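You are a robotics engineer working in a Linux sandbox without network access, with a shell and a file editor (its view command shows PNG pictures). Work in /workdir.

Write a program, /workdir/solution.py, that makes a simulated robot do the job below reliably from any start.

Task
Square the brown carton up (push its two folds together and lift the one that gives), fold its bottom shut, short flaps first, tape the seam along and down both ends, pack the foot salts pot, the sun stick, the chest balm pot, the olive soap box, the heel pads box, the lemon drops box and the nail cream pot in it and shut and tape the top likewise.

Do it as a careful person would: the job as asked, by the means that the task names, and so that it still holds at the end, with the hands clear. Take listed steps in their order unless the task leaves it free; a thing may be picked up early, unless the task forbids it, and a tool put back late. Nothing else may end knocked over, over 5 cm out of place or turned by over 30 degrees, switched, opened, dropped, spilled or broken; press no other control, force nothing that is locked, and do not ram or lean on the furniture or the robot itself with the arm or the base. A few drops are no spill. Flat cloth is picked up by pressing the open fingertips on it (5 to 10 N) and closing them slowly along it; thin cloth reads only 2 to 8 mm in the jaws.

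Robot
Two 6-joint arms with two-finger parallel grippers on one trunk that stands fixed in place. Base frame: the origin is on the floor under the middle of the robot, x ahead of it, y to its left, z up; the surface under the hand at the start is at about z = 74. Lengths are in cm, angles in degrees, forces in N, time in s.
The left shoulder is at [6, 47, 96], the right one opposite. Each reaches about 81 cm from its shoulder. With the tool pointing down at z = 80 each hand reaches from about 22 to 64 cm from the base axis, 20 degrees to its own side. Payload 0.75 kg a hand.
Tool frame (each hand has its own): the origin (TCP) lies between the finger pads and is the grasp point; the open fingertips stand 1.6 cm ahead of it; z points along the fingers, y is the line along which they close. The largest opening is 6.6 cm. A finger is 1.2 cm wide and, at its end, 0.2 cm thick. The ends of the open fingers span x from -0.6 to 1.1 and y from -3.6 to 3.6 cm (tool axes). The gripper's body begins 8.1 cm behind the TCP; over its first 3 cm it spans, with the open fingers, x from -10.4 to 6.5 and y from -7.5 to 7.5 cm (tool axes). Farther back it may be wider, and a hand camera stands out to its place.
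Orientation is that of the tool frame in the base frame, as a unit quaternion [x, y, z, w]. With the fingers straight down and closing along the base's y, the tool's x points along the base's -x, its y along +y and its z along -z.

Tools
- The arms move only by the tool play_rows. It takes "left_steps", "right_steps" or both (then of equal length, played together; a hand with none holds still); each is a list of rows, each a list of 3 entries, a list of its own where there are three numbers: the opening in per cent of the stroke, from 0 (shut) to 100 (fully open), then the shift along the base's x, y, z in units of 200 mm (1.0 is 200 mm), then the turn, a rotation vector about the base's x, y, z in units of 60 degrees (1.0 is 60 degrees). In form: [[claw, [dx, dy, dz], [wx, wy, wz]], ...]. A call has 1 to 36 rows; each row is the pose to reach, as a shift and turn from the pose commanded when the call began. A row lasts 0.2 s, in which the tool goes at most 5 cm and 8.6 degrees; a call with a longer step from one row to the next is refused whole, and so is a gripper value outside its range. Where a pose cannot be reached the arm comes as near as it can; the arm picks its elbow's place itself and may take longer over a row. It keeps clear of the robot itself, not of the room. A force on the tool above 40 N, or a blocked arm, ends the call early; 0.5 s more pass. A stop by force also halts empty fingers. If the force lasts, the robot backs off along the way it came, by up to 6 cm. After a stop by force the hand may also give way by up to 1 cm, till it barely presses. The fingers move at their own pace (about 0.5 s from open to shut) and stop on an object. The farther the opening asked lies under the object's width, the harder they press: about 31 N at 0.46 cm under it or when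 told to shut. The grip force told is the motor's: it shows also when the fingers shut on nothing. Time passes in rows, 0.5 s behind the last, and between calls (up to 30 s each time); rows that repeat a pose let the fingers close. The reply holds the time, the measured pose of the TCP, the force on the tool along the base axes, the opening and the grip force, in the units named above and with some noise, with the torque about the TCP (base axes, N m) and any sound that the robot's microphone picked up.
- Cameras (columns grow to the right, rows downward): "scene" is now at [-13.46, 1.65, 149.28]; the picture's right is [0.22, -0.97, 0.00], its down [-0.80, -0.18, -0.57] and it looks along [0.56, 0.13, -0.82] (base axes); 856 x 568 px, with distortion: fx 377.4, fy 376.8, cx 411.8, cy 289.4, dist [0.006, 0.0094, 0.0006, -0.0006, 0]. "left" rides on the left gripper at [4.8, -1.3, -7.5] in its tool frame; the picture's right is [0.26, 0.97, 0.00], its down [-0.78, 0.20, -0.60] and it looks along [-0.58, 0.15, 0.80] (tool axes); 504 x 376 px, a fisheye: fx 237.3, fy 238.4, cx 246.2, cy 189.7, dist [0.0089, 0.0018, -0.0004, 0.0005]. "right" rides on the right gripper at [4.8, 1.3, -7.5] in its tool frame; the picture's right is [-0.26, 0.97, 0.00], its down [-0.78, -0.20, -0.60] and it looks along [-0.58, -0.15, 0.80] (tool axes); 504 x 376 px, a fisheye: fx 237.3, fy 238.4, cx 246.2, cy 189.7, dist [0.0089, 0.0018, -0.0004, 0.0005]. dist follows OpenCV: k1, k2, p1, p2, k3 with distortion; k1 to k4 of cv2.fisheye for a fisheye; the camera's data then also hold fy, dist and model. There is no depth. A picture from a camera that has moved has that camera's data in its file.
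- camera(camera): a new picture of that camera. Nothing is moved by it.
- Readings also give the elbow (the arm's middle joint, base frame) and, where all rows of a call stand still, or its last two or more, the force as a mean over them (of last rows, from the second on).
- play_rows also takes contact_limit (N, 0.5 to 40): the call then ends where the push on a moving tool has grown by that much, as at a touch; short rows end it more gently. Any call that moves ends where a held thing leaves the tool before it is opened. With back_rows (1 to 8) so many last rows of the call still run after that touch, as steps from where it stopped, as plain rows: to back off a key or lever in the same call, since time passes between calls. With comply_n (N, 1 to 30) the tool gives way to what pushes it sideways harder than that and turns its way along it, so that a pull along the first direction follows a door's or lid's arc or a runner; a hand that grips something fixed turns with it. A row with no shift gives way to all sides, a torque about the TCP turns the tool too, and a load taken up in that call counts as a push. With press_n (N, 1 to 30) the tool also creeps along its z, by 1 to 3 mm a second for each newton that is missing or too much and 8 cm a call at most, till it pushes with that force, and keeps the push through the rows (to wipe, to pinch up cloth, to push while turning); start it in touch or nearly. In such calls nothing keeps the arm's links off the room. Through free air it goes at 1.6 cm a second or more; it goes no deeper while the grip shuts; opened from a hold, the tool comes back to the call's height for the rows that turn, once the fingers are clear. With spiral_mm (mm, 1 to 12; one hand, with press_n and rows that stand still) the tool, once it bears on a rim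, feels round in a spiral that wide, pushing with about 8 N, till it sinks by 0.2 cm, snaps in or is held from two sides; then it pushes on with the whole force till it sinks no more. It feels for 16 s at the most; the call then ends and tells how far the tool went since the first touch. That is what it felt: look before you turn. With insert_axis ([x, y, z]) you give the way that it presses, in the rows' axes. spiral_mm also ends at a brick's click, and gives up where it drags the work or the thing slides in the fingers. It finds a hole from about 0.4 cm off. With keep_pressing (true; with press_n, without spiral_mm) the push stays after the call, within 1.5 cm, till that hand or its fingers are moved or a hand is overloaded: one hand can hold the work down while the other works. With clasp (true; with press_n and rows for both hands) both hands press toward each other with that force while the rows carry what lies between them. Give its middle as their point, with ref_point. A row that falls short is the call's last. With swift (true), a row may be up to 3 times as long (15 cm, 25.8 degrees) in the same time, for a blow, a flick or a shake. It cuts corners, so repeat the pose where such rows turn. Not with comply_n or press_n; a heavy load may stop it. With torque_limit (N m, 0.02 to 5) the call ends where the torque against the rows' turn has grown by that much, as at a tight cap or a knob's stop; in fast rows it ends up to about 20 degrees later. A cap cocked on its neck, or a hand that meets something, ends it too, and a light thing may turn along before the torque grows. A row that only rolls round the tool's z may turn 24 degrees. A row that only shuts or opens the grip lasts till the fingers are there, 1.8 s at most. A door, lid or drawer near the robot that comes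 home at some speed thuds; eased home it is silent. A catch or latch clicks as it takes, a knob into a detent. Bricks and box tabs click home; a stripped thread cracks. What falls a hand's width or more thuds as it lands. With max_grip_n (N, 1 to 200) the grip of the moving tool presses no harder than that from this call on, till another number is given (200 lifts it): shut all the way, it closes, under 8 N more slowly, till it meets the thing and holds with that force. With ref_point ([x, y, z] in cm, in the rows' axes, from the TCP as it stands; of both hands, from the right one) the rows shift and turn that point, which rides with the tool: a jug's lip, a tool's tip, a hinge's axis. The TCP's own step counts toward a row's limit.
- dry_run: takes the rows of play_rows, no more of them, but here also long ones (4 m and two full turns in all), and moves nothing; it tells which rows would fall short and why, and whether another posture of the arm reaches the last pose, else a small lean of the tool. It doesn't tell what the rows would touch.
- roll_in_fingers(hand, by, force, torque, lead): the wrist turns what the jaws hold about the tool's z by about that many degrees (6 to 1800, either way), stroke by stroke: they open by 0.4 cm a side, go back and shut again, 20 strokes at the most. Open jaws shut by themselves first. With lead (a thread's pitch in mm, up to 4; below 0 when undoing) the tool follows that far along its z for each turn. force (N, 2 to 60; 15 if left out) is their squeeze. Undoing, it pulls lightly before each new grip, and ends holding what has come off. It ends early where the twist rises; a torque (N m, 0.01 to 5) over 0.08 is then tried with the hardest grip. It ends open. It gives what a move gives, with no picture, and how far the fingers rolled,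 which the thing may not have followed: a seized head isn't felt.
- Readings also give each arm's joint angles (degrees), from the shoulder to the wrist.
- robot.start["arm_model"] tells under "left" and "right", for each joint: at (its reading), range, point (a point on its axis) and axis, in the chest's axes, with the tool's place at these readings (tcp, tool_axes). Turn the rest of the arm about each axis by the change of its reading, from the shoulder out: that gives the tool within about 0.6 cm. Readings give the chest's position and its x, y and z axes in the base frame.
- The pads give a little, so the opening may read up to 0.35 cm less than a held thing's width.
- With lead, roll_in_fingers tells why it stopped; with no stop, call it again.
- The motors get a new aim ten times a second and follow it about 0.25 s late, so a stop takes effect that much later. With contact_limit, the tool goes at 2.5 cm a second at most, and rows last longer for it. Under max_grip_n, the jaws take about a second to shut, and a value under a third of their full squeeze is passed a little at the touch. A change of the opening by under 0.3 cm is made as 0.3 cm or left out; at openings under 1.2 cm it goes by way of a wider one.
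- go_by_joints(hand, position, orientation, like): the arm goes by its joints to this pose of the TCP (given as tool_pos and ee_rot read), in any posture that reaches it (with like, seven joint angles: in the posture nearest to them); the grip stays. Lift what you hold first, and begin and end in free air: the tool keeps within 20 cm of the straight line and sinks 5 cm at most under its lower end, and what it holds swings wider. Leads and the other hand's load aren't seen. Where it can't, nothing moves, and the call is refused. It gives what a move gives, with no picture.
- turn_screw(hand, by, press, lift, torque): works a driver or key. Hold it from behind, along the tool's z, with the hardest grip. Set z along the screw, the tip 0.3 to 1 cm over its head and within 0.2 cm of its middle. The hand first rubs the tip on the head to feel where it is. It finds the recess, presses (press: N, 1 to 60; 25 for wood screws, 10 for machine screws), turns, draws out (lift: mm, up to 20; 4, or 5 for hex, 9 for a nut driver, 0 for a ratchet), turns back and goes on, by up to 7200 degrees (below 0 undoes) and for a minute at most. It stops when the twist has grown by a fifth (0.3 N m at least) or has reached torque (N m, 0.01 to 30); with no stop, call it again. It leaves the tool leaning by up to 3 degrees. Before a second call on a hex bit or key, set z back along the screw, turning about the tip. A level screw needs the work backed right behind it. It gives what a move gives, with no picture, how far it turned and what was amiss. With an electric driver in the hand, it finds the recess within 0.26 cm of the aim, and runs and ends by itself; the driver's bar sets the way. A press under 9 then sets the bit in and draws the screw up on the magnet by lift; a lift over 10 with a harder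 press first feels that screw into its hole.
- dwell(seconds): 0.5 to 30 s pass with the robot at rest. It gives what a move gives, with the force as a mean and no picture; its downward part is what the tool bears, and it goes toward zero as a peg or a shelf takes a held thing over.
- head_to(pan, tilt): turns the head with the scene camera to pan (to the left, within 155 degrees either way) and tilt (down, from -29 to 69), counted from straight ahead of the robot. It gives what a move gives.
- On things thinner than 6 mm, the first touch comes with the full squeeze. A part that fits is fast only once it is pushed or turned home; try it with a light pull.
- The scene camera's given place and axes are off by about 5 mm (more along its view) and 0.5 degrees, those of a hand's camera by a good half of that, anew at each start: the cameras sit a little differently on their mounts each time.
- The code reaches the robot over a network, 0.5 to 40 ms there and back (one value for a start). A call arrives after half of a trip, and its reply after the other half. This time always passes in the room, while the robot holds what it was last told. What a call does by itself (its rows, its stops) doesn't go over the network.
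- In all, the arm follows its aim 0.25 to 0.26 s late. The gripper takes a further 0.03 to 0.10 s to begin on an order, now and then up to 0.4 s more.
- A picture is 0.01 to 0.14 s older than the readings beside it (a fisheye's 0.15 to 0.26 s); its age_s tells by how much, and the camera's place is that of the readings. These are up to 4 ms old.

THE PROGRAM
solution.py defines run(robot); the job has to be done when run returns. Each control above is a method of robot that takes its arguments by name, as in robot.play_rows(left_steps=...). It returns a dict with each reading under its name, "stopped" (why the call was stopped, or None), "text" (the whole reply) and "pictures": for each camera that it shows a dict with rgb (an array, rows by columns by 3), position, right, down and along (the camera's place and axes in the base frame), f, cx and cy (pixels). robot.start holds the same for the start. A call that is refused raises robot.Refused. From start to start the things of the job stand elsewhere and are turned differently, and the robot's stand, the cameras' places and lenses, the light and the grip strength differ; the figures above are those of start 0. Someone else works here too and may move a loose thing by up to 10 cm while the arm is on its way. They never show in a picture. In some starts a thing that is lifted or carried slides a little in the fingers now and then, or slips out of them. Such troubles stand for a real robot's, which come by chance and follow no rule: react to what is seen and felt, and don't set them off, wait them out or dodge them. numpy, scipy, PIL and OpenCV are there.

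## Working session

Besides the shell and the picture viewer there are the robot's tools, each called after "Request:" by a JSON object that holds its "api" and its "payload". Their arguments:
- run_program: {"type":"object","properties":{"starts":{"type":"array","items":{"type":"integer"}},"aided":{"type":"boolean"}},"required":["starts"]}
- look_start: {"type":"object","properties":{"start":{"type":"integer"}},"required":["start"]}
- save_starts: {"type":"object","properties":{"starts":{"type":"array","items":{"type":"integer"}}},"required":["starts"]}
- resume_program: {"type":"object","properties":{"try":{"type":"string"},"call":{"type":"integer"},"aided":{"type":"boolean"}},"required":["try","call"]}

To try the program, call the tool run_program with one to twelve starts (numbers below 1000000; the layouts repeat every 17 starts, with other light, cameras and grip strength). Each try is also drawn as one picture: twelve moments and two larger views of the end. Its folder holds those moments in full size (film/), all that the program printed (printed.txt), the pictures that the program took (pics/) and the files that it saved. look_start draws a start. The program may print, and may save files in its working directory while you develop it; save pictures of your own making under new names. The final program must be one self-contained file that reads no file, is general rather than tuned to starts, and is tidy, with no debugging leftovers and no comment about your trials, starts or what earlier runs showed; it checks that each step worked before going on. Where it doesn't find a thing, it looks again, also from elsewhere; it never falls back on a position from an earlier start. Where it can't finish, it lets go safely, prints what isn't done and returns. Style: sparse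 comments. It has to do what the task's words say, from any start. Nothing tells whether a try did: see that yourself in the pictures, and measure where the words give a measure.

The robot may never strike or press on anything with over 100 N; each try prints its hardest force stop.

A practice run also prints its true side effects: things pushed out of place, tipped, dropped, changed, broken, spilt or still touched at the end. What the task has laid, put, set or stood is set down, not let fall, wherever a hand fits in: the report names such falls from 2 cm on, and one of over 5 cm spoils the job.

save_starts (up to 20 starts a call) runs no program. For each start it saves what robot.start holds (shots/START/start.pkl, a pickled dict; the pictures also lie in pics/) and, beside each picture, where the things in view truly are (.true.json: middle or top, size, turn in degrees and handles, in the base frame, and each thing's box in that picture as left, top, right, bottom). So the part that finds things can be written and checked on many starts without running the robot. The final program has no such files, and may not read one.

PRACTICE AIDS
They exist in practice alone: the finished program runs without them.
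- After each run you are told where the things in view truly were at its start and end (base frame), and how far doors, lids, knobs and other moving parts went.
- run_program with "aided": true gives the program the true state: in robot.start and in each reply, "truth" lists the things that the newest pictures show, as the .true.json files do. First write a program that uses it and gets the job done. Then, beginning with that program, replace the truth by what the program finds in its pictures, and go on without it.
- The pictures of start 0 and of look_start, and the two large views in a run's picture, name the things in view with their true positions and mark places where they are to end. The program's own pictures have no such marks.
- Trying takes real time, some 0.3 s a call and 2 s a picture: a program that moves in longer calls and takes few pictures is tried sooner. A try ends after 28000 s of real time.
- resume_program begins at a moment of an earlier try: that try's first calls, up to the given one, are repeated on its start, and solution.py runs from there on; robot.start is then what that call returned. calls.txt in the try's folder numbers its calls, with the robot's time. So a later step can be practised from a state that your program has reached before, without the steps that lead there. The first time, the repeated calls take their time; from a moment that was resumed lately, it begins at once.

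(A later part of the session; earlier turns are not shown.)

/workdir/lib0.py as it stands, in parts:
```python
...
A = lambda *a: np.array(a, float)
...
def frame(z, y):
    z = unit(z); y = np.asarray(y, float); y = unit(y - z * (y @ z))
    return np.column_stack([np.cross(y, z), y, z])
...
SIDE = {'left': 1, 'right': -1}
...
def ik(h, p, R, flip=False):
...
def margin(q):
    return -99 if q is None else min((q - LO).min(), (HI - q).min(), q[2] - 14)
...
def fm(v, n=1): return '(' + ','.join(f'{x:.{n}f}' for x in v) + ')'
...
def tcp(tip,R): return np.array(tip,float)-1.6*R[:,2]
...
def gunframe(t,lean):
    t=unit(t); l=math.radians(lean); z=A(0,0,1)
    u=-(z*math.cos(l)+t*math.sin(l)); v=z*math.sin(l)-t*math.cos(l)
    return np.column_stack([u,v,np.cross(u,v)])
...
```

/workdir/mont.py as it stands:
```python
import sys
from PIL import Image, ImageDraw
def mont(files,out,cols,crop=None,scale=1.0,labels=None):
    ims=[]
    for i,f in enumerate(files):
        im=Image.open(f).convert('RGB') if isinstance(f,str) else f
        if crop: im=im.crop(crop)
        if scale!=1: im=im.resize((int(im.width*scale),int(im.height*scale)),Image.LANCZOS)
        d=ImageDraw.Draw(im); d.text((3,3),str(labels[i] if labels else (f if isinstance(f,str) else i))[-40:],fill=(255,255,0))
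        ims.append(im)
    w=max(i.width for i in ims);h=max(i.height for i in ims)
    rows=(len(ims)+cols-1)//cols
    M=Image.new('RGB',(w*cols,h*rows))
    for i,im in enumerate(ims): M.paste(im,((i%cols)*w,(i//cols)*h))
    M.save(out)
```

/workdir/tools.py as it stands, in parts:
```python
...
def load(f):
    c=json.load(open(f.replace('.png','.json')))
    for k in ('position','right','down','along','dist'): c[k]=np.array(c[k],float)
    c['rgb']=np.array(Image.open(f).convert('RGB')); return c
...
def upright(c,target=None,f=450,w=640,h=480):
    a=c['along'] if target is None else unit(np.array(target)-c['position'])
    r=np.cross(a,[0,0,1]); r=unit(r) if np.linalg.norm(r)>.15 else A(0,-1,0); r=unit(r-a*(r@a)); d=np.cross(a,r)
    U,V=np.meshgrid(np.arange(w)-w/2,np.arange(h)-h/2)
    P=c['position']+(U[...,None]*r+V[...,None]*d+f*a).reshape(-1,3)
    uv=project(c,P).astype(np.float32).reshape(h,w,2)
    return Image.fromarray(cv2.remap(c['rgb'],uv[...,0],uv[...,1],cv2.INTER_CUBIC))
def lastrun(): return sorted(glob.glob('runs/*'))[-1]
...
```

Request:
{"api": "resume_program", "payload": {"try": "031_start3", "call": 114, "aided": true}}

```text
start 3: the program ran to its end; ended at 277 s after 21 calls; force stops 0; side effects: pk carton front bottom is still touched; picture: runs/032_start3/film.png
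truly, at the start (base frame, cm): foot salts pot middle [63.8, 16.5, 77.7], turned -75.0 degrees; brown carton inside top [36.1, 1.3, 82.7], turned -88.0 degrees; sun stick middle [45.9, -31.3, 78.8], turned -70.0 degrees; chest balm pot middle [45.6, 22.1, 77.0], turned -33.0 degrees; olive soap box middle [37.2, 29.0, 78.6], turned -160.0 degrees; heel pads box middle [58.2, -21.8, 78.4], turned 118.0 degrees; lemon drops box middle [31.8, -27.7, 77.9], turned 34.0 degrees; nail cream pot middle [31.4, 22.3, 77.4], turned 12.0 degrees; brown carton back bottom flap middle [32.2, -13.8, 76.0], turned to 0.0 degrees (shut 90.0, open 0.0); brown carton back wall middle [41.1, -13.5, 76.0], turned to 178.0 degrees (shut 90.0, open 0.0); packing board middle [40.8, -6.1, 74.4], turned -88.0 degrees; brown carton front bottom flap middle [31.7, 1.2, 75.1], turned to 0.0 degrees (shut 90.0, open 0.0); brown carton back top flap middle [50.0, -13.3, 76.0], turned to 0.0 degrees (shut 90.0, open 0.0); brown carton left bottom flap middle [32.0, 4.7, 75.7], turned to 0.0 degrees (shut 90.0, open 0.0); brown carton left wall middle [40.5, 4.9, 75.7], turned to 2.0 degrees (shut 90.0, open 0.0); brown carton front top flap middle [49.5, 1.7, 75.1], turned to 0.0 degrees (shut 90.0, open 0.0)
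truly, at the end (base frame, cm): brown carton middle [42.0, 12.8, 87.2], turned 177.0 degrees; foot salts pot middle [63.8, 16.5, 77.7], turned -75.0 degrees; brown carton inside top [41.5, 5.4, 92.1], turned 177.0 degrees; sun stick middle [46.0, -32.1, 78.8], turned -70.0 degrees; chest balm pot middle [46.4, 21.1, 77.0], turned -30.0 degrees; olive soap box middle [37.5, 28.3, 78.6], turned -160.0 degrees; heel pads box middle [58.3, -22.6, 78.4], turned 118.0 degrees; lemon drops box middle [32.0, -28.7, 77.9], turned 32.0 degrees; nail cream pot middle [31.7, 21.5, 77.4], turned 11.0 degrees; brown carton right bottom flap middle [34.2, 5.9, 92.3], turned to 90.0 degrees (shut 90.0, open 0.0); brown carton back bottom flap middle [41.2, -1.9, 97.0], turned to 1.5 degrees (shut 90.0, open 0.0); brown carton right wall middle [30.4, 5.8, 87.7], turned to 90.5 degrees (shut 90.0, open 0.0); brown carton back wall middle [41.2, -2.5, 88.1], turned to 89.5 degrees (shut 90.0, open 0.0); brown carton front bottom flap middle [41.7, 9.3, 92.5], turned to 90.3 degrees (shut 90.0, open 0.0); brown carton left bottom flap middle [48.9, 4.9, 92.3], turned to 90.0 degrees (shut 90.0, open 0.0); brown carton right top flap middle [30.4, 5.3, 79.2], turned to -0.0 degrees (shut 90.0, open 0.0)
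truly, parts that move: brown carton back bottom flap turns from 90 (shut) to 0 (open) degrees: 0 at the start, -1.6 to 8.6 on the way, 1.5 at the end; brown carton back wall turns from 90 (shut) to 0 (open) degrees: 178 at the start, 88.1 to 178 on the way, 89.5 at the end; brown carton front bottom flap turns from 90 (shut) to 0 (open) degrees: 0 at the start, -1.3 to 90.3 on the way, 90.3 at the end; brown carton back top flap turns from 90 (shut) to 0 (open) degrees: 0 at the start, -0.2 to 0.2 on the way, -0.2 at the end; brown carton left bottom flap turns from 90 (shut) to 0 (open) degrees: 0 at the start, 0 to 105.5 on the way, 90 at the end; brown carton left wall turns from 90 (shut) to 0 (open) degrees: 2 at the start, 2 to 91.9 on the way, 90.8 at the end; brown carton front top flap turns from 90 (shut) to 0 (open) degrees: 0 at the start, 0 to 1 on the way, 1 at the end; brown carton right bottom flap turns from 90 (shut) to 0 (open) degrees: 38.2 at the start, 38.2 to 112.4 on the way, 90 at the end
 right min (27,-1,55,-43,29,-82) max (70,37,113,39,80,98)
[yawed] t255.2 l:d(-0.1,0.1,0.2) F(3,-2,-1) o3.9 r:d(0.4,0.0,-0.0) F(1,0,-5) o3.9 | a=92 fb=31 lb=82 rb=87 C[39.8, 0.6, 87.5] y167.0 t90
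[38.3  -6.95 92.2 ] [ 0.98 -0.22  0.  ]
(-0.1,-0.5,0.9) left min (36,28,72,54,54,81) max (44,36,84,67,60,95)
(0.1,0.5,0.9) right min (27,-1,115,70,31,69) max (38,10,127,82,42,86)
[40] t266.4 l:d(0.7,1.1,0.3) F(-8,10,0) o6.6 r:d(0.2,-0.9,0.9) F(-5,-8,1) o6.6 | a=92 bb=9 fb=49 lb=86 rb=88 C[40.9, 2.4, 87.5] y167.0 t90
[105] t269.0 l:d(0.6,0.6,1.3) F(2,-0,7) o6.6 r:d(0.3,-0.5,1.3) F(1,-3,4) o6.6 | a=92 bb=2 fb=86 lb=89 rb=90 C[42.0, 6.1, 87.5] y165.0 t90
[rest] t271.7 l:d(0.3,0.1,-0.6) F(9,-5,-2) o6.6 r:d(0.2,0.0,0.9) F(7,3,-1) o6.6 | a=91 fb=42 lb=85 rb=87 C[41.8, 10.3, 87.5] y177.0 t90
[hold] t277.4 l:d(-0.5,-0.6,2.0) F(-0,-5,10) o4.6 r:d(0.0,-0.0,0.9) F(6,3,-2) o6.6 | a=90 fb=90 lb=90 rb=90 C[42.0, 12.8, 87.2] y177.0 t87
```

```bash
cd /workdir; python3 -c "
from tools import *
fs=sorted(glob.glob('runs/031_start3/pics/*scene.png'))[-4:]+sorted(glob.glob(lastrun()+'/pics/*scene.png'))[-4:]
mont([upright(load(s),[39,-2,94],f=750,w=420,h=340) for s in fs],'v/a.png',4)"
```

```text
(no output)
```

View /workdir/v/a.png

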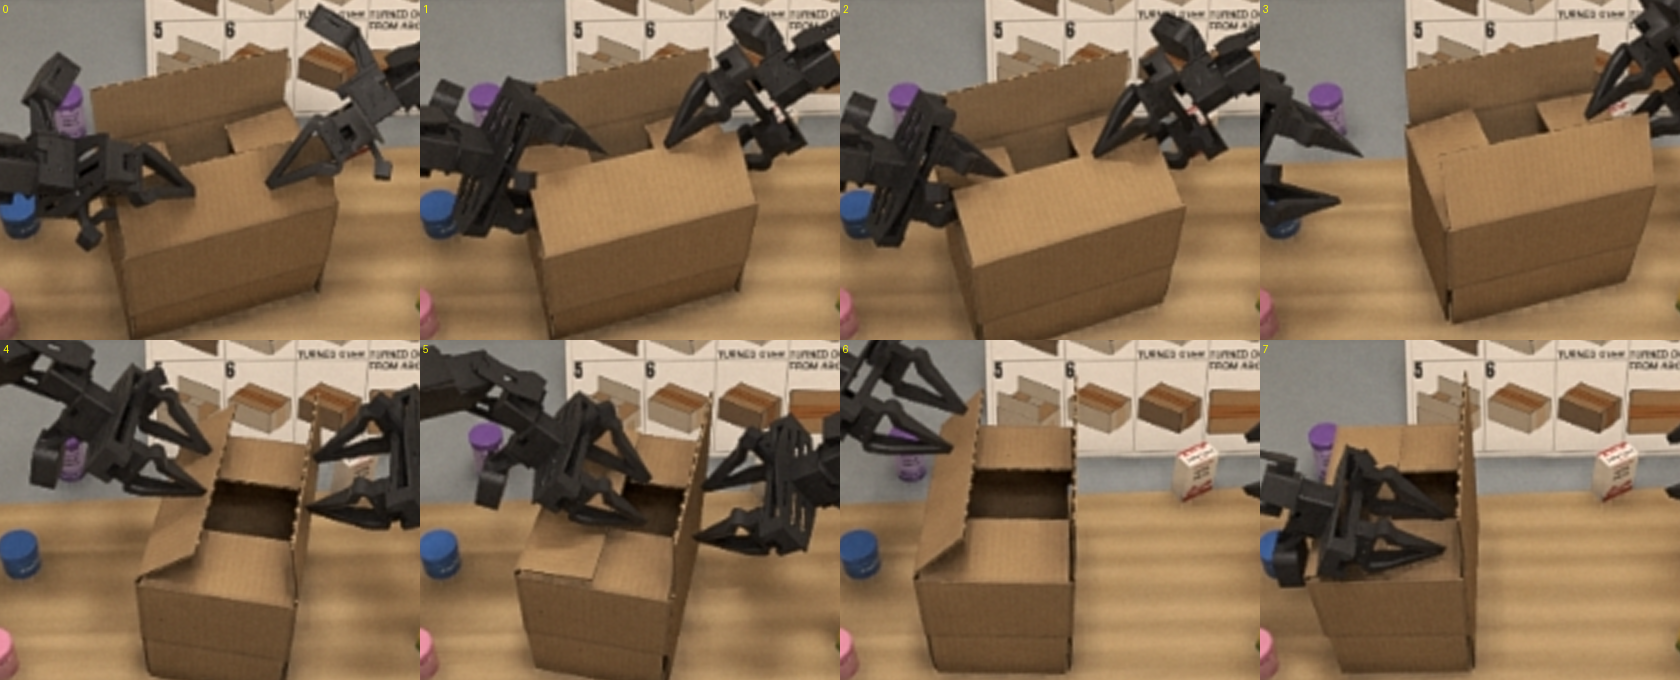

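```bash
cd /workdir && ls && cat lib0.py && cat runs/031_start3/solution.py | sed -n '/^def run/,$p'
```

```text
e1.py
k1.py
kin.py
lib0.py
mont.py
pics
runs
shots
solution.py
start0
sv.py
tools.py
v
import numpy as np, cv2, math, pickle
from scipy.spatial.transform import Rotation as Rot
np.set_printoptions(precision=2, suppress=True, linewidth=160)
A = lambda *a: np.array(a, float)
def unit(v):
    v = np.asarray(v, float); return v / np.linalg.norm(v)
def frame(z, y):
    z = unit(z); y = np.asarray(y, float); y = unit(y - z * (y @ z))
    return np.column_stack([np.cross(y, z), y, z])
def rot(axis, deg):
    return Rot.from_rotvec(unit(axis) * math.radians(deg)).as_matrix()
DOWN = frame([0, 0, -1], [0, 1, 0])
class Bot:
    def __init__(s, robot):
        s.r = robot; s.last = robot.start
        s.cmd = {h: s.pose(h) for h in ('left', 'right')}
        s.grip = {h: min(100, s.last[h + '_opening'] / 6.59 * 100) for h in ('left', 'right')}
    def pose(s, h):
        return np.array(s.last[h + '_tool_pos']), Rot.from_quat(s.last[h + '_ee_rot']).as_matrix()
    def path(s, h, way, v, w):
        p, R = s.cmd[h]; g = s.grip[h]; out = []
        for q, Q, gg in way:
            q = p if q is None else np.asarray(q, float); Q = R if Q is None else Q; gg = g if gg is None else gg
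            rv = Rot.from_matrix(Q @ R.T).as_rotvec()
            n = max(1, math.ceil(np.linalg.norm(q - p) / v - 1e-6), math.ceil(math.degrees(np.linalg.norm(rv)) / w - 1e-6))
            for i in range(1, n + 1):
                out.append((p + (q - p) * i / n, Rot.from_rotvec(rv * i / n).as_matrix() @ R, gg))
            p, R, g = q, Q, gg
        return out
    def go(s, left=None, right=None, v=3.0, w=8.0, hold=0, **kw):
        P = {h: s.path(h, way, v, w) for h, way in (('left', left), ('right', right)) if way}
        n = max(len(x) for x in P.values()) + hold
        for h in P: P[h] += [P[h][-1]] * (n - len(P[h]))
        for k in range(0, n, 36):
            args = {}
            for h in P:
                p0, R0 = s.cmd[h]
                args[h + '_steps'] = [[float(g), ((p - p0) / 20).tolist(), (Rot.from_matrix(R @ R0.T).as_rotvec() / math.radians(60)).tolist()] for p, R, g in P[h][k:k + 36]]
            s.last = s.r.play_rows(**args, **kw)
            for h in P:
                p, R, g = P[h][k:k + 36][-1]
                s.cmd[h] = (p, R); s.grip[h] = g
            with open('log.pkl', 'ab') as f: pickle.dump((dict(s.cmd), {k: v for k, v in s.last.items() if k not in ('pictures', 'text')}), f)
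            if s.last['stopped']:
                print('STOP', s.last['stopped'][:90])
                for h in SIDE: s.cmd[h] = s.pose(h)
                break
        return s.last
    def pic(s, c):
        s.last = {**s.last, **s.r.camera(camera=c)}
        return s.last['pictures'][c]
SIDE = {'left': 1, 'right': -1}
def Ry(a): return rot([0, 1, 0], a)
def Rz(a): return rot([0, 0, 1], a)
def Rx(a): return rot([1, 0, 0], a)
def ik(h, p, R, flip=False):
    w = np.asarray(p, float) - 20 * R[:, 2] - A(6, 47 * SIDE[h], 96)
    q0 = math.degrees(math.atan2(w[1], w[0])); r = math.hypot(w[0], w[1]); d = np.linalg.norm(w)
    L1, L2 = 30.585, 30.0
    c = (d * d - L1 * L1 - L2 * L2) / (2 * L1 * L2)
    if c > 1: return None
    e = math.acos(max(-1, c))
    a = math.atan2(r, w[2]) - math.atan2(L2 * math.sin(e), L1 + L2 * math.cos(e))
    q1 = math.degrees(a) - 11.22; q2 = math.degrees(e) + 11.22
    M = (Rz(q0) @ Ry(q1 + q2)).T @ R
    q4 = math.degrees(math.acos(np.clip(M[2, 2], -1, 1)))
    q3 = math.degrees(math.atan2(M[1, 2], M[0, 2])); q5 = math.degrees(math.atan2(M[2, 1], -M[2, 0]))
    if flip: q3, q4, q5 = (q3 + 360) % 360 - 180, -q4, (q5 + 360) % 360 - 180
    k = -SIDE[h]
    return A(k * q0, q1, q2, k * q3, q4, k * q5)
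LO = A(-175, -104, 2, -175, -105, -175); HI = A(175, 70, 178, 175, 126, 175)
def margin(q):
    return -99 if q is None else min((q - LO).min(), (HI - q).min(), q[2] - 14)
def camframe(h):
    k = SIDE[h]
    return A(4.8, -1.3 * k, -7.5), np.column_stack([unit([.26 * k, .97, 0]), unit([-.78, .2 * k, -.6]), unit([-.58, .15 * k, .8])])
def project(c, P):
    P = np.atleast_2d(np.asarray(P, float)) - c['position']
    x, y, z = P @ c['right'], P @ c['down'], P @ c['along']
    k = c['dist']
    if c['model'] == 'fisheye':
        r = np.hypot(x, y) + 1e-9; t = np.arctan2(r, z); t2 = t * t
        s = t * (1 + t2 * (k[0] + t2 * (k[1] + t2 * (k[2] + t2 * k[3])))) / r
        u, v = x * s, y * s
    else:
        x, y = x / z, y / z; r2 = x * x + y * y
        s = 1 + r2 * (k[0] + r2 * (k[1] + r2 * k[4]))
        u = x * s + 2 * k[2] * x * y + k[3] * (r2 + 2 * x * x); v = y * s + k[2] * (r2 + 2 * y * y) + 2 * k[3] * x * y
    return np.stack([c['f'] * u + c['cx'], c['fy'] * v + c['cy']], -1)
def rays(c, uv):
    uv = np.atleast_2d(np.asarray(uv, float)).reshape(-1, 1, 2)
    K = np.array([[c['f'], 0, c['cx']], [0, c['fy'], c['cy']], [0, 0, 1]])
    if c['model'] == 'fisheye': n = cv2.fisheye.undistortPoints(uv, K, np.asarray(c['dist'], float))[:, 0]
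    else: n = cv2.undistortPoints(uv, K, np.asarray(c['dist'], float))[:, 0]
    d = n[:, :1] * c['right'] + n[:, 1:] * c['down'] + c['along']
    return d / np.linalg.norm(d, axis=1, keepdims=True)
def on_z(c, uv, z):
    d = rays(c, uv)
    return c['position'] + d * ((z - c['position'][2]) / d[:, 2:3])
def truth(b):
    return {t['name'].replace('brown carton ', ''): t for t in b.last.get('truth', [])}
def ang(b):
    T = truth(b)
    for n in ('left wall', 'right wall'):
        if n in T: return T[n]['now']
    return 180 - T['back wall']['now'] if 'back wall' in T else -1
def fm(v, n=1): return '(' + ','.join(f'{x:.{n}f}' for x in v) + ')'
def say(b, tag='', hs=('left', 'right')):
    L = b.last; s = f"[{tag}] t{L['time_s']}"
    for h in hs:
        s += f" {h[0]}:d{fm(b.pose(h)[0]-b.cmd[h][0])} F{fm(L[h+'_ft_force'],0)} o{L[h+'_opening']:.1f}"
    T = truth(b)
    s += f' | a={ang(b):.0f} ' + ' '.join(f"{''.join(w[0] for w in n.split()[:2])}={t['now']:.0f}" for n, t in sorted(T.items()) if 'flap' in n and abs(t['now']) > 1.5)
    if 'brown carton' in T: t = T['brown carton']; s += f" C{t['centre']} y{t['yaw']} t{t['tilt']}"
    for k in L:
        if 'sound' in k or 'hear' in k: s += f' {k}:{L[k]}'
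    print(s)
def fk(h, q):
    k = -SIDE[h]
    R0 = Rz(k * q[0]); R1 = R0 @ Ry(q[1]); R2 = R1 @ Ry(q[2]); R3 = R2 @ Rz(k * q[3]); R4 = R3 @ Ry(q[4]); R5 = R4 @ Rz(k * q[5])
    s = A(6, 47 * SIDE[h], 96); e = s + R1 @ A(5.955, 0, 30); w = e + 30 * R2[:, 2]; p = w + 20 * R5[:, 2]
    ax = [k * R0[:, 2], R0[:, 1], R0[:, 1], k * R2[:, 2], R3[:, 1], k * R4[:, 2]]
    J = np.array([np.r_[np.cross(a, p - o) / 100, a] for a, o in zip(ax, (s, s, e, w, w, w))]).T
    return p, R5, J, e, w
def tcp(tip,R): return np.array(tip,float)-1.6*R[:,2]
def lookat(h,eye,target,up=(0,0,1)):
    cp,C=camframe(h); a=unit(np.array(target,float)-eye); r=unit(np.cross(a,up)); W=np.column_stack([r,np.cross(a,r),a])
    U,_,Vt=np.linalg.svd(W@C.T); R=U@Vt
    return np.array(eye,float)-R@cp,R
def gunsay(b,tag):
    T=truth(b)
    s=f"[{tag}] t{b.last['time_s']} d{fm(b.pose('right')[0]-b.cmd['right'][0])} F{fm(b.last['right_ft_force'],0)} M{fm(b.last['right_wrist_torque'],2)} o{b.last['right_opening']:.2f} g{b.last['right_grip_force']:.0f}"
    for n,t in T.items():
        if 'tape' in n: s+=' '+str({k:v for k,v in t.items() if k not in('box',)})
    print(s)
def gunframe(t,lean):
    t=unit(t); l=math.radians(lean); z=A(0,0,1)
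    u=-(z*math.cos(l)+t*math.sin(l)); v=z*math.sin(l)-t*math.cos(l)
    return np.column_stack([u,v,np.cross(u,v)])
def guntrue(b,sg=1):
    t=truth(b)['red tape gun']; p,R=b.pose('right'); h=A(*t['handles'][0]); d=A(*t['centre'])-h
    v=R[:,1]*sg; u=unit(d-(d@v)*v); G=np.column_stack([u,v,np.cross(u,v)])
    return h+23.5*u-3.3*v,G
def flaps(b):
    return ' '.join(f"{''.join(w[0] for w in n.split()[:2])}={t['now']:.0f}" for n,t in sorted(truth(b).items()) if 'flap' in n)
def joints(b,h): return np.delete(A(*b.last[h+'_joint angles']),2)
def jway(b,h,*poses,n=24):
    q=ik(h,*b.cmd[h]); q=joints(b,h) if q is None else q; out=[]
    for p,R,g in poses:
        q1=ik(h,p,R); assert margin(q1)>0,(h,p,q1)
        m=max(1,math.ceil(np.abs(q1-q).max()/4))
        out+=[(*fk(h,q+(q1-q)*i/m)[:2],g) for i in range(1,m+1)]; q=q1
    return out
def chk(h,way,tag=''):
    Q=[ik(h,p,R) for p,R,g in way]
    if any(q is None for q in Q): print(tag,h,'UNREACHABLE',[i for i,q in enumerate(Q) if q is None]); return
    Q=np.array(Q); print(tag,h,'min',fm(Q.min(0),0),'max',fm(Q.max(0),0))
Z=A(0,0,1)
def tbox(b):
    T=truth(b); P={k:A(*T[k+' bottom flap']['pivot']) for k in ('left','right','front','back') if k+' bottom flap' in T}
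    if 'left' in P and 'right' in P: c=(P['left']+P['right'])/2; n=unit(P['left']-P['right'])
    else:
        c=(P['front']+P['back'])/2; n=unit(np.cross(Z,P['back']-P['front']))
    return A(c[0],c[1],92.2),unit(n*A(1,1,0))
def run(robot):
    b=Bot(robot); b.pic('scene'); b.grip={'left':45,'right':45}
    c,n=tbox(b); m=np.cross(n,Z)
    def hand(h,i,up,s,rho,w,sig=32,sg=1):
        k=SIDE[h]; g=math.radians(sig); p=math.radians(rho)
        z=-k*n*math.cos(g)-Z*math.sin(g); u=-k*n*math.sin(g)+Z*math.cos(g)
        e=-m*math.cos(p)+u*math.sin(p); R=frame(z,k*e*sg)
        return (tcp(c+k*(11.2-i)*n-(7.5-s)*m+up*Z+e*(w/2+.1),R),R,min(100,w/.066))
    ph1=[(-2,7,4.5,0,6.6),(2,6,4.5,0,6.6),(4.5,3.5,4.5,0,6.6),(4.8,1,4.5,0,6.6),(4.5,-2,4.5,0,6.6)]
    ph2=[(4.5,-2,4.5,r,6.6) for r in (15,30,45,55)]
    ph3=[(4.5,-2,4.5,r,6.6) for r in (65,75,85,95)]
    ph4=[(4.5,-2,4.5,95,w) for w in (5.5,4.5,3.5,2.8)]
    for sg in (1,-1):
        for h in SIDE: chk(h,[hand(h,*a,sg=sg) for a in ph1+ph2+ph3],str(sg)+fm(hand(h,*ph1[0],sg=sg)[1][:,0]))
    best=max((1,-1),key=lambda sg:min(margin(ik(h,*hand(h,*a,sg=sg)[:2])) for h in SIDE for a in ph1+ph2+ph3))
    b.go(**{h:jway(b,h,hand(h,*ph1[0],sg=best)) for h in SIDE},v=4)
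    for ph in (ph1,ph2,ph3,ph4,[(4.5,0,4.5,95,5),(-3,3,4.5,95,5)]):
        b.go(**{h:[hand(h,*a,sg=best) for a in ph] for h in SIDE},v=1,w=6,hold=2); b.pic('scene'); say(b,ph[-1])
```

```bash
cd /workdir && cat tools.py mont.py sv.py; ls runs; cat e1.py
```

```text
from lib0 import *
from mont import *
import json,glob
def load(f):
    c=json.load(open(f.replace('.png','.json')))
    for k in ('position','right','down','along','dist'): c[k]=np.array(c[k],float)
    c['rgb']=np.array(Image.open(f).convert('RGB')); return c
def ortho(c,x0,x1,y0,y1,z,ppc=10):
    xs=x1-np.arange(int((x1-x0)*ppc))/ppc; ys=y1-np.arange(int((y1-y0)*ppc))/ppc
    X,Y=np.meshgrid(xs,ys,indexing='ij')
    uv=project(c,np.stack([X.ravel(),Y.ravel(),np.full(X.size,z)],1)).astype(np.float32).reshape(*X.shape,2)
    return cv2.remap(c['rgb'],uv[...,0],uv[...,1],cv2.INTER_CUBIC)
def upright(c,target=None,f=450,w=640,h=480):
    a=c['along'] if target is None else unit(np.array(target)-c['position'])
    r=np.cross(a,[0,0,1]); r=unit(r) if np.linalg.norm(r)>.15 else A(0,-1,0); r=unit(r-a*(r@a)); d=np.cross(a,r)
    U,V=np.meshgrid(np.arange(w)-w/2,np.arange(h)-h/2)
    P=c['position']+(U[...,None]*r+V[...,None]*d+f*a).reshape(-1,3)
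    uv=project(c,P).astype(np.float32).reshape(h,w,2)
    return Image.fromarray(cv2.remap(c['rgb'],uv[...,0],uv[...,1],cv2.INTER_CUBIC))
def lastrun(): return sorted(glob.glob('runs/*'))[-1]
def readlog(run):
    out=[]
    with open(run+'/log.pkl','rb') as f:
        while True:
            try: out.append(pickle.load(f))
            except EOFError: return out
import sys
from PIL import Image, ImageDraw
def mont(files,out,cols,crop=None,scale=1.0,labels=None):
    ims=[]
    for i,f in enumerate(files):
        im=Image.open(f).convert('RGB') if isinstance(f,str) else f
        if crop: im=im.crop(crop)
        if scale!=1: im=im.resize((int(im.width*scale),int(im.height*scale)),Image.LANCZOS)
        d=ImageDraw.Draw(im); d.text((3,3),str(labels[i] if labels else (f if isinstance(f,str) else i))[-40:],fill=(255,255,0))
        ims.append(im)
    w=max(i.width for i in ims);h=max(i.height for i in ims)
    rows=(len(ims)+cols-1)//cols
    M=Image.new('RGB',(w*cols,h*rows))
    for i,im in enumerate(ims): M.paste(im,((i%cols)*w,(i//cols)*h))
    M.save(out)
import sys
from tools import *
# sv.py [run] [first] [count] [step]
run=sys.argv[1] if len(sys.argv)>1 and sys.argv[1]!='-' else lastrun()
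if not run.startswith('runs'): run=glob.glob(f'runs/{int(run):03d}_*')[0]
sel=eval('slice('+sys.argv[2].replace(':',',')+')') if len(sys.argv)>2 else slice(1,None)
f=float(sys.argv[3]) if len(sys.argv)>3 else 620
fs=sorted(glob.glob(run+'/pics/*scene.png'),key=lambda s:int(s.split('/')[-1].split('_')[0]))[sel]
mont([upright(load(x),[41,-6,86],f=f,w=480,h=340) for x in fs],'v/a.png',3 if len(fs)>4 else 2,labels=[x.split('/')[-1] for x in fs])
002_start0
003_start0
004_start0
005_start0
006_start3
007_start3
008_start3
009_start3
010_start3
011_start3
012_start3
013_start3
014_start3
015_start3
016_start3
017_start3
018_start0
019_start0
020_start0
021_start0
022_start3
023_start3
024_start3
025_start3
026_start3
027_start3
028_start3
029_start3
030_start3
031_start3
032_start3
def run(robot):
    b=Bot(robot); b.grip={'left':75,'right':75}
    c,n=tbox(b) if 'truth' in b.last else (None,None)
    b.go(**{h:[(b.cmd[h][0]+A(0,8*SIDE[h],6),None,60)] for h in SIDE}); b.pic('scene')
    c,n=tbox(b); m=np.cross(n,Z); th=math.degrees(math.atan2(n[1],n[0]))
    def grip(c,th,dz=0,g=0,back=0):
        n=A(math.cos(math.radians(th)),math.sin(math.radians(th)),0); m=np.cross(n,Z)
        R=frame(n*.64-Z*.77,-m); return (tcp(c+7.7*m-3*n+Z*(4.7+dz),R)-back*R[:,2],R,g)
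    c1=A(38,-7,92.2); way=[grip(c+(c1-c)*s,th+(-15-th)*s,1.5) for s in np.linspace(0,1,20)]; chk('right',way)
    b.go(right=jway(b,'right',grip(c,th,0,60,7))+[grip(c,th,0,60)],v=3); b.go(right=[grip(c,th)],hold=3)
    b.go(right=way+[grip(c1,-15,-.7)],v=1.5,w=6); b.go(right=[grip(c1,-15,-.7,60)],hold=2); b.go(right=[grip(c1,-15,0,60,7)]); b.pic('scene'); say(b,'yawed')
    c,n=tbox(b); m=np.cross(n,Z); print(c,n)
    def hand2(h,a,r,off=0.6):
        k=SIDE[h]; t=math.radians(a); s=math.radians(np.interp(a,[0,90],[30,40]))
        R=frame(k*m*math.cos(s)-Z*math.sin(s),-k*n)
        tip=c+.4*Z-k*7.7*m+r*(k*m*math.sin(t)+Z*math.cos(t))+off*(-k*m*math.cos(t)+Z*math.sin(t))
        return (tcp(tip,R),R,100)
    for h in SIDE: chk(h,[hand2(h,a,5.5) for a in range(0,100,10)],fm(hand2(h,0,5)[1][:,0]))
    b.go(right=[(b.cmd['right'][0]+A(0,-8,2),None,100)])
    b.go(**{h:jway(b,h,hand2(h,0,6,4)) for h in SIDE},v=4)
    lead=lambda a: a+25*max(0,1-a/70)
    for a0,a1 in ((0,40),(40,105)):
        As=np.linspace(a0,a1,8)
        b.go(left=[hand2('left',lead(a),5.5) for a in As],right=[hand2('right',a,5.5) for a in As],v=1,hold=2); b.pic('scene'); say(b,a1)
    b.go(**{h:[hand2(h,a,5.5,1.5) for a in np.linspace(90,0,7)]+[hand2(h,0,9,6)] for h in SIDE},v=2); b.pic('scene'); say(b,'rest')
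    c,n=tbox(b); m=np.cross(n,Z)
    def hold(over,up):
        g=math.radians(24); R=frame(m*math.cos(g)-Z*math.sin(g),-n)
        return (tcp(c-6*n+over*m+Z*(1.2+up),R),R,70)
    b.go(left=[hold(-6,9),hold(3.5,8)],v=2); b.go(left=[hold(3.5,4),hold(2.2,1),hold(2,-2.5)],v=1,hold=2); b.pic('scene'); b.pic('left'); say(b,'hold')
```

View /workdir/start0/pics/000_scene.png

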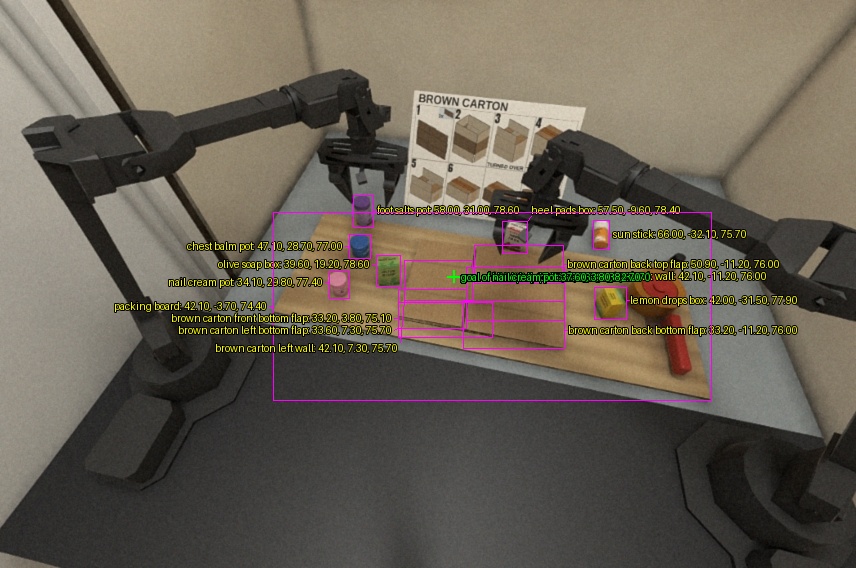

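```bash
cd /workdir && cat runs/032_start3/calls.txt | tail -32; cat runs/032_start3/printed.txt; python3 -c "
import json
for t in json.load(open('shots/3/pics/'+sorted(__import__('os').listdir('shots/3/pics'))[-1])) : print(t)
"; ls shots/3/pics
```

```text
104 219.9 s play_rows
105 224.2 s play_rows
106 224.2 s camera
107 227.4 s play_rows
108 227.4 s camera
109 229.9 s play_rows
110 229.9 s camera
111 231.7 s play_rows
112 231.7 s camera
113 235.0 s play_rows
114 235.1 s camera
115 236.4 s play_rows
116 236.4 s camera
117 241.2 s play_rows
118 242.7 s play_rows
119 250.4 s play_rows
120 251.9 s play_rows
121 254.1 s play_rows
122 255.2 s play_rows
123 255.2 s camera
124 256.4 s play_rows
125 262.9 s play_rows
126 266.4 s play_rows
127 266.4 s camera
128 269.0 s play_rows
129 269.0 s camera
130 271.7 s play_rows
131 271.7 s camera
132 274.1 s play_rows
133 277.4 s play_rows
134 277.4 s camera
135 277.4 s camera
 right min (27,-1,55,-43,29,-82) max (70,37,113,39,80,98)
[yawed] t255.2 l:d(-0.1,0.1,0.2) F(3,-2,-1) o3.9 r:d(0.4,0.0,-0.0) F(1,0,-5) o3.9 | a=92 fb=31 lb=82 rb=87 C[39.8, 0.6, 87.5] y167.0 t90
[38.3  -6.95 92.2 ] [ 0.98 -0.22  0.  ]
(-0.1,-0.5,0.9) left min (36,28,72,54,54,81) max (44,36,84,67,60,95)
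(0.1,0.5,0.9) right min (27,-1,115,70,31,69) max (38,10,127,82,42,86)
[40] t266.4 l:d(0.7,1.1,0.3) F(-8,10,0) o6.6 r:d(0.2,-0.9,0.9) F(-5,-8,1) o6.6 | a=92 bb=9 fb=49 lb=86 rb=88 C[40.9, 2.4, 87.5] y167.0 t90
[105] t269.0 l:d(0.6,0.6,1.3) F(2,-0,7) o6.6 r:d(0.3,-0.5,1.3) F(1,-3,4) o6.6 | a=92 bb=2 fb=86 lb=89 rb=90 C[42.0, 6.1, 87.5] y165.0 t90
[rest] t271.7 l:d(0.3,0.1,-0.6) F(9,-5,-2) o6.6 r:d(0.2,0.0,0.9) F(7,3,-1) o6.6 | a=91 fb=42 lb=85 rb=87 C[41.8, 10.3, 87.5] y177.0 t90
[hold] t277.4 l:d(-0.5,-0.6,2.0) F(-0,-5,10) o4.6 r:d(0.0,-0.0,0.9) F(6,3,-2) o6.6 | a=90 fb=90 lb=90 rb=90 C[42.0, 12.8, 87.2] y177.0 t87
time_s
things
000_left.json
000_left.png
000_left.true.json
000_right.json
000_right.png
000_right.true.json
000_scene.json
000_scene.png
000_scene.true.json
```

```bash
cd /workdir && cat > k2.py <<'EOF'
from lib0 import *
po=A(-19.7,2.8,-.8); Ro=frame([.61,0,-.79],[0,1,0])
def straddle(c,n,h,i,up,s,rho,w,far=0,sig=32,sg=1):
    m=np.cross(n,Z)*(-1 if far else 1)
    k=SIDE[h]; g=math.radians(sig); p=math.radians(rho)
    z=-k*n*math.cos(g)-Z*math.sin(g); u=-k*n*math.sin(g)+Z*math.cos(g)
    e=-m*math.cos(p)+u*math.sin(p); R=frame(z,k*e*sg*(-1 if far else 1))
    return (tcp(c+k*(11.2-i)*n-(7.5-s)*m+up*Z+e*(w/2+.1),R),R)
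ph=[(-2,7,4.5,0,6.6),(4.5,3.5,4.5,0,6.6),(4.5,-2,4.5,0,6.6),(4.5,-2,4.5,45,6.6),(4.5,-2,4.5,95,6.6)]
def tape(c,n):
    out=[]
    for s,dz,l in ((-14,-5,0),(-12.5,-6,0),(-12.5,2.3,5),(0,2.3,15),(12.5,2.3,25),(12.7,-2,40),(12.7,-6,45),(15,-6,45)):
        G=gunframe(n,l); out.append((c+s*n+dz*Z+G@po,G@Ro))
    return out
def mg(h,poses):
    r=99
    for p,R in poses:
        q=ik(h,p,R)
        if q is None: return -99
        r=min(r,margin(q),q[4]-10,q[2]-25)
    return r
if __name__=='__main__':
  for yaw in (0,10,20,30,40,50):
    n=A(-math.sin(math.radians(yaw)),math.cos(math.radians(yaw)),0)
    for cx in (36,40,44):
        row=[]
        for cy in (-2,-7,-12,-17,-22):
            a=[];
            for hz in (92.2,85):
                c=A(cx,cy,hz)
                a.append([mg('right',tape(c,n))]+[min(mg(h,[straddle(c,n,h,*x,far=f) for x in ph]) for f in (0,1)) for h in SIDE])
            row.append(fm(np.min(a,0),0))
        print(yaw,cx,*[f'{r:15s}' for r in row])
EOF
python3 k2.py
```

```text
0 36 (-99,13,17)     (-99,7,21)      (-99,-2,24)     (-99,4,27)      (-99,2,30)     
0 40 (-99,9,14)      (-99,2,18)      (-99,-4,21)     (-99,-2,25)     (-99,-99,28)   
0 44 (-99,5,10)      (-99,-2,15)     (-99,1,18)      (-99,-1,22)     (-99,-99,25)   
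10 36 (-99,13,16)     (-99,9,20)      (-99,-2,24)     (-99,3,27)      (2,1,31)       
10 40 (-99,12,13)     (-99,4,17)      (-99,-2,21)     (-99,1,25)      (-99,5,28)     
10 44 (-99,6,9)       (-99,-2,14)     (-99,4,18)      (-99,-1,22)     (-99,3,25)     
20 36 (-99,-1,15)     (-99,-5,20)     (-99,-8,24)     (-2,-8,28)      (-2,-9,28)     
20 40 (-99,3,13)      (-99,-1,17)     (-99,-3,22)     (-99,-6,24)     (-4,-8,25)     
20 44 (-99,7,7)       (-99,-2,12)     (-99,1,16)      (-99,-3,18)     (0,-5,19)      
30 36 (-99,-1,14)     (-99,-4,19)     (-5,-9,22)      (-0,-8,23)      (8,-7,19)      
30 40 (-99,-7,-99)    (-99,-6,9)      (-3,-7,15)      (2,-7,18)       (9,-9,14)      
30 44 (-99,-7,-99)    (-99,-9,-99)    (-12,-7,-99)    (4,-8,-99)      (10,-5,-99)    
40 36 (-99,-6,-99)    (-3,-2,-7)      (4,-2,12)       (10,3,13)       (13,4,10)      
40 40 (-99,-8,-99)    (3,-7,-99)      (7,-3,-99)      (12,-1,-99)     (5,2,-99)      
40 44 (-99,-5,-99)    (7,-9,-99)      (10,-6,-99)     (6,-5,-99)      (-4,-2,-99)    
50 36 (7,9,-99)       (10,9,-99)      (9,-2,-99)      (1,4,-99)       (-4,2,-99)     
50 40 (9,4,-99)       (6,5,-99)       (1,-2,-99)      (-2,-1,-99)     (9,3,-99)      
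50 44 (2,-1,-99)      (-1,-1,-99)     (-2,6,-99)      (4,-1,-99)      (11,-99,-99)   
```

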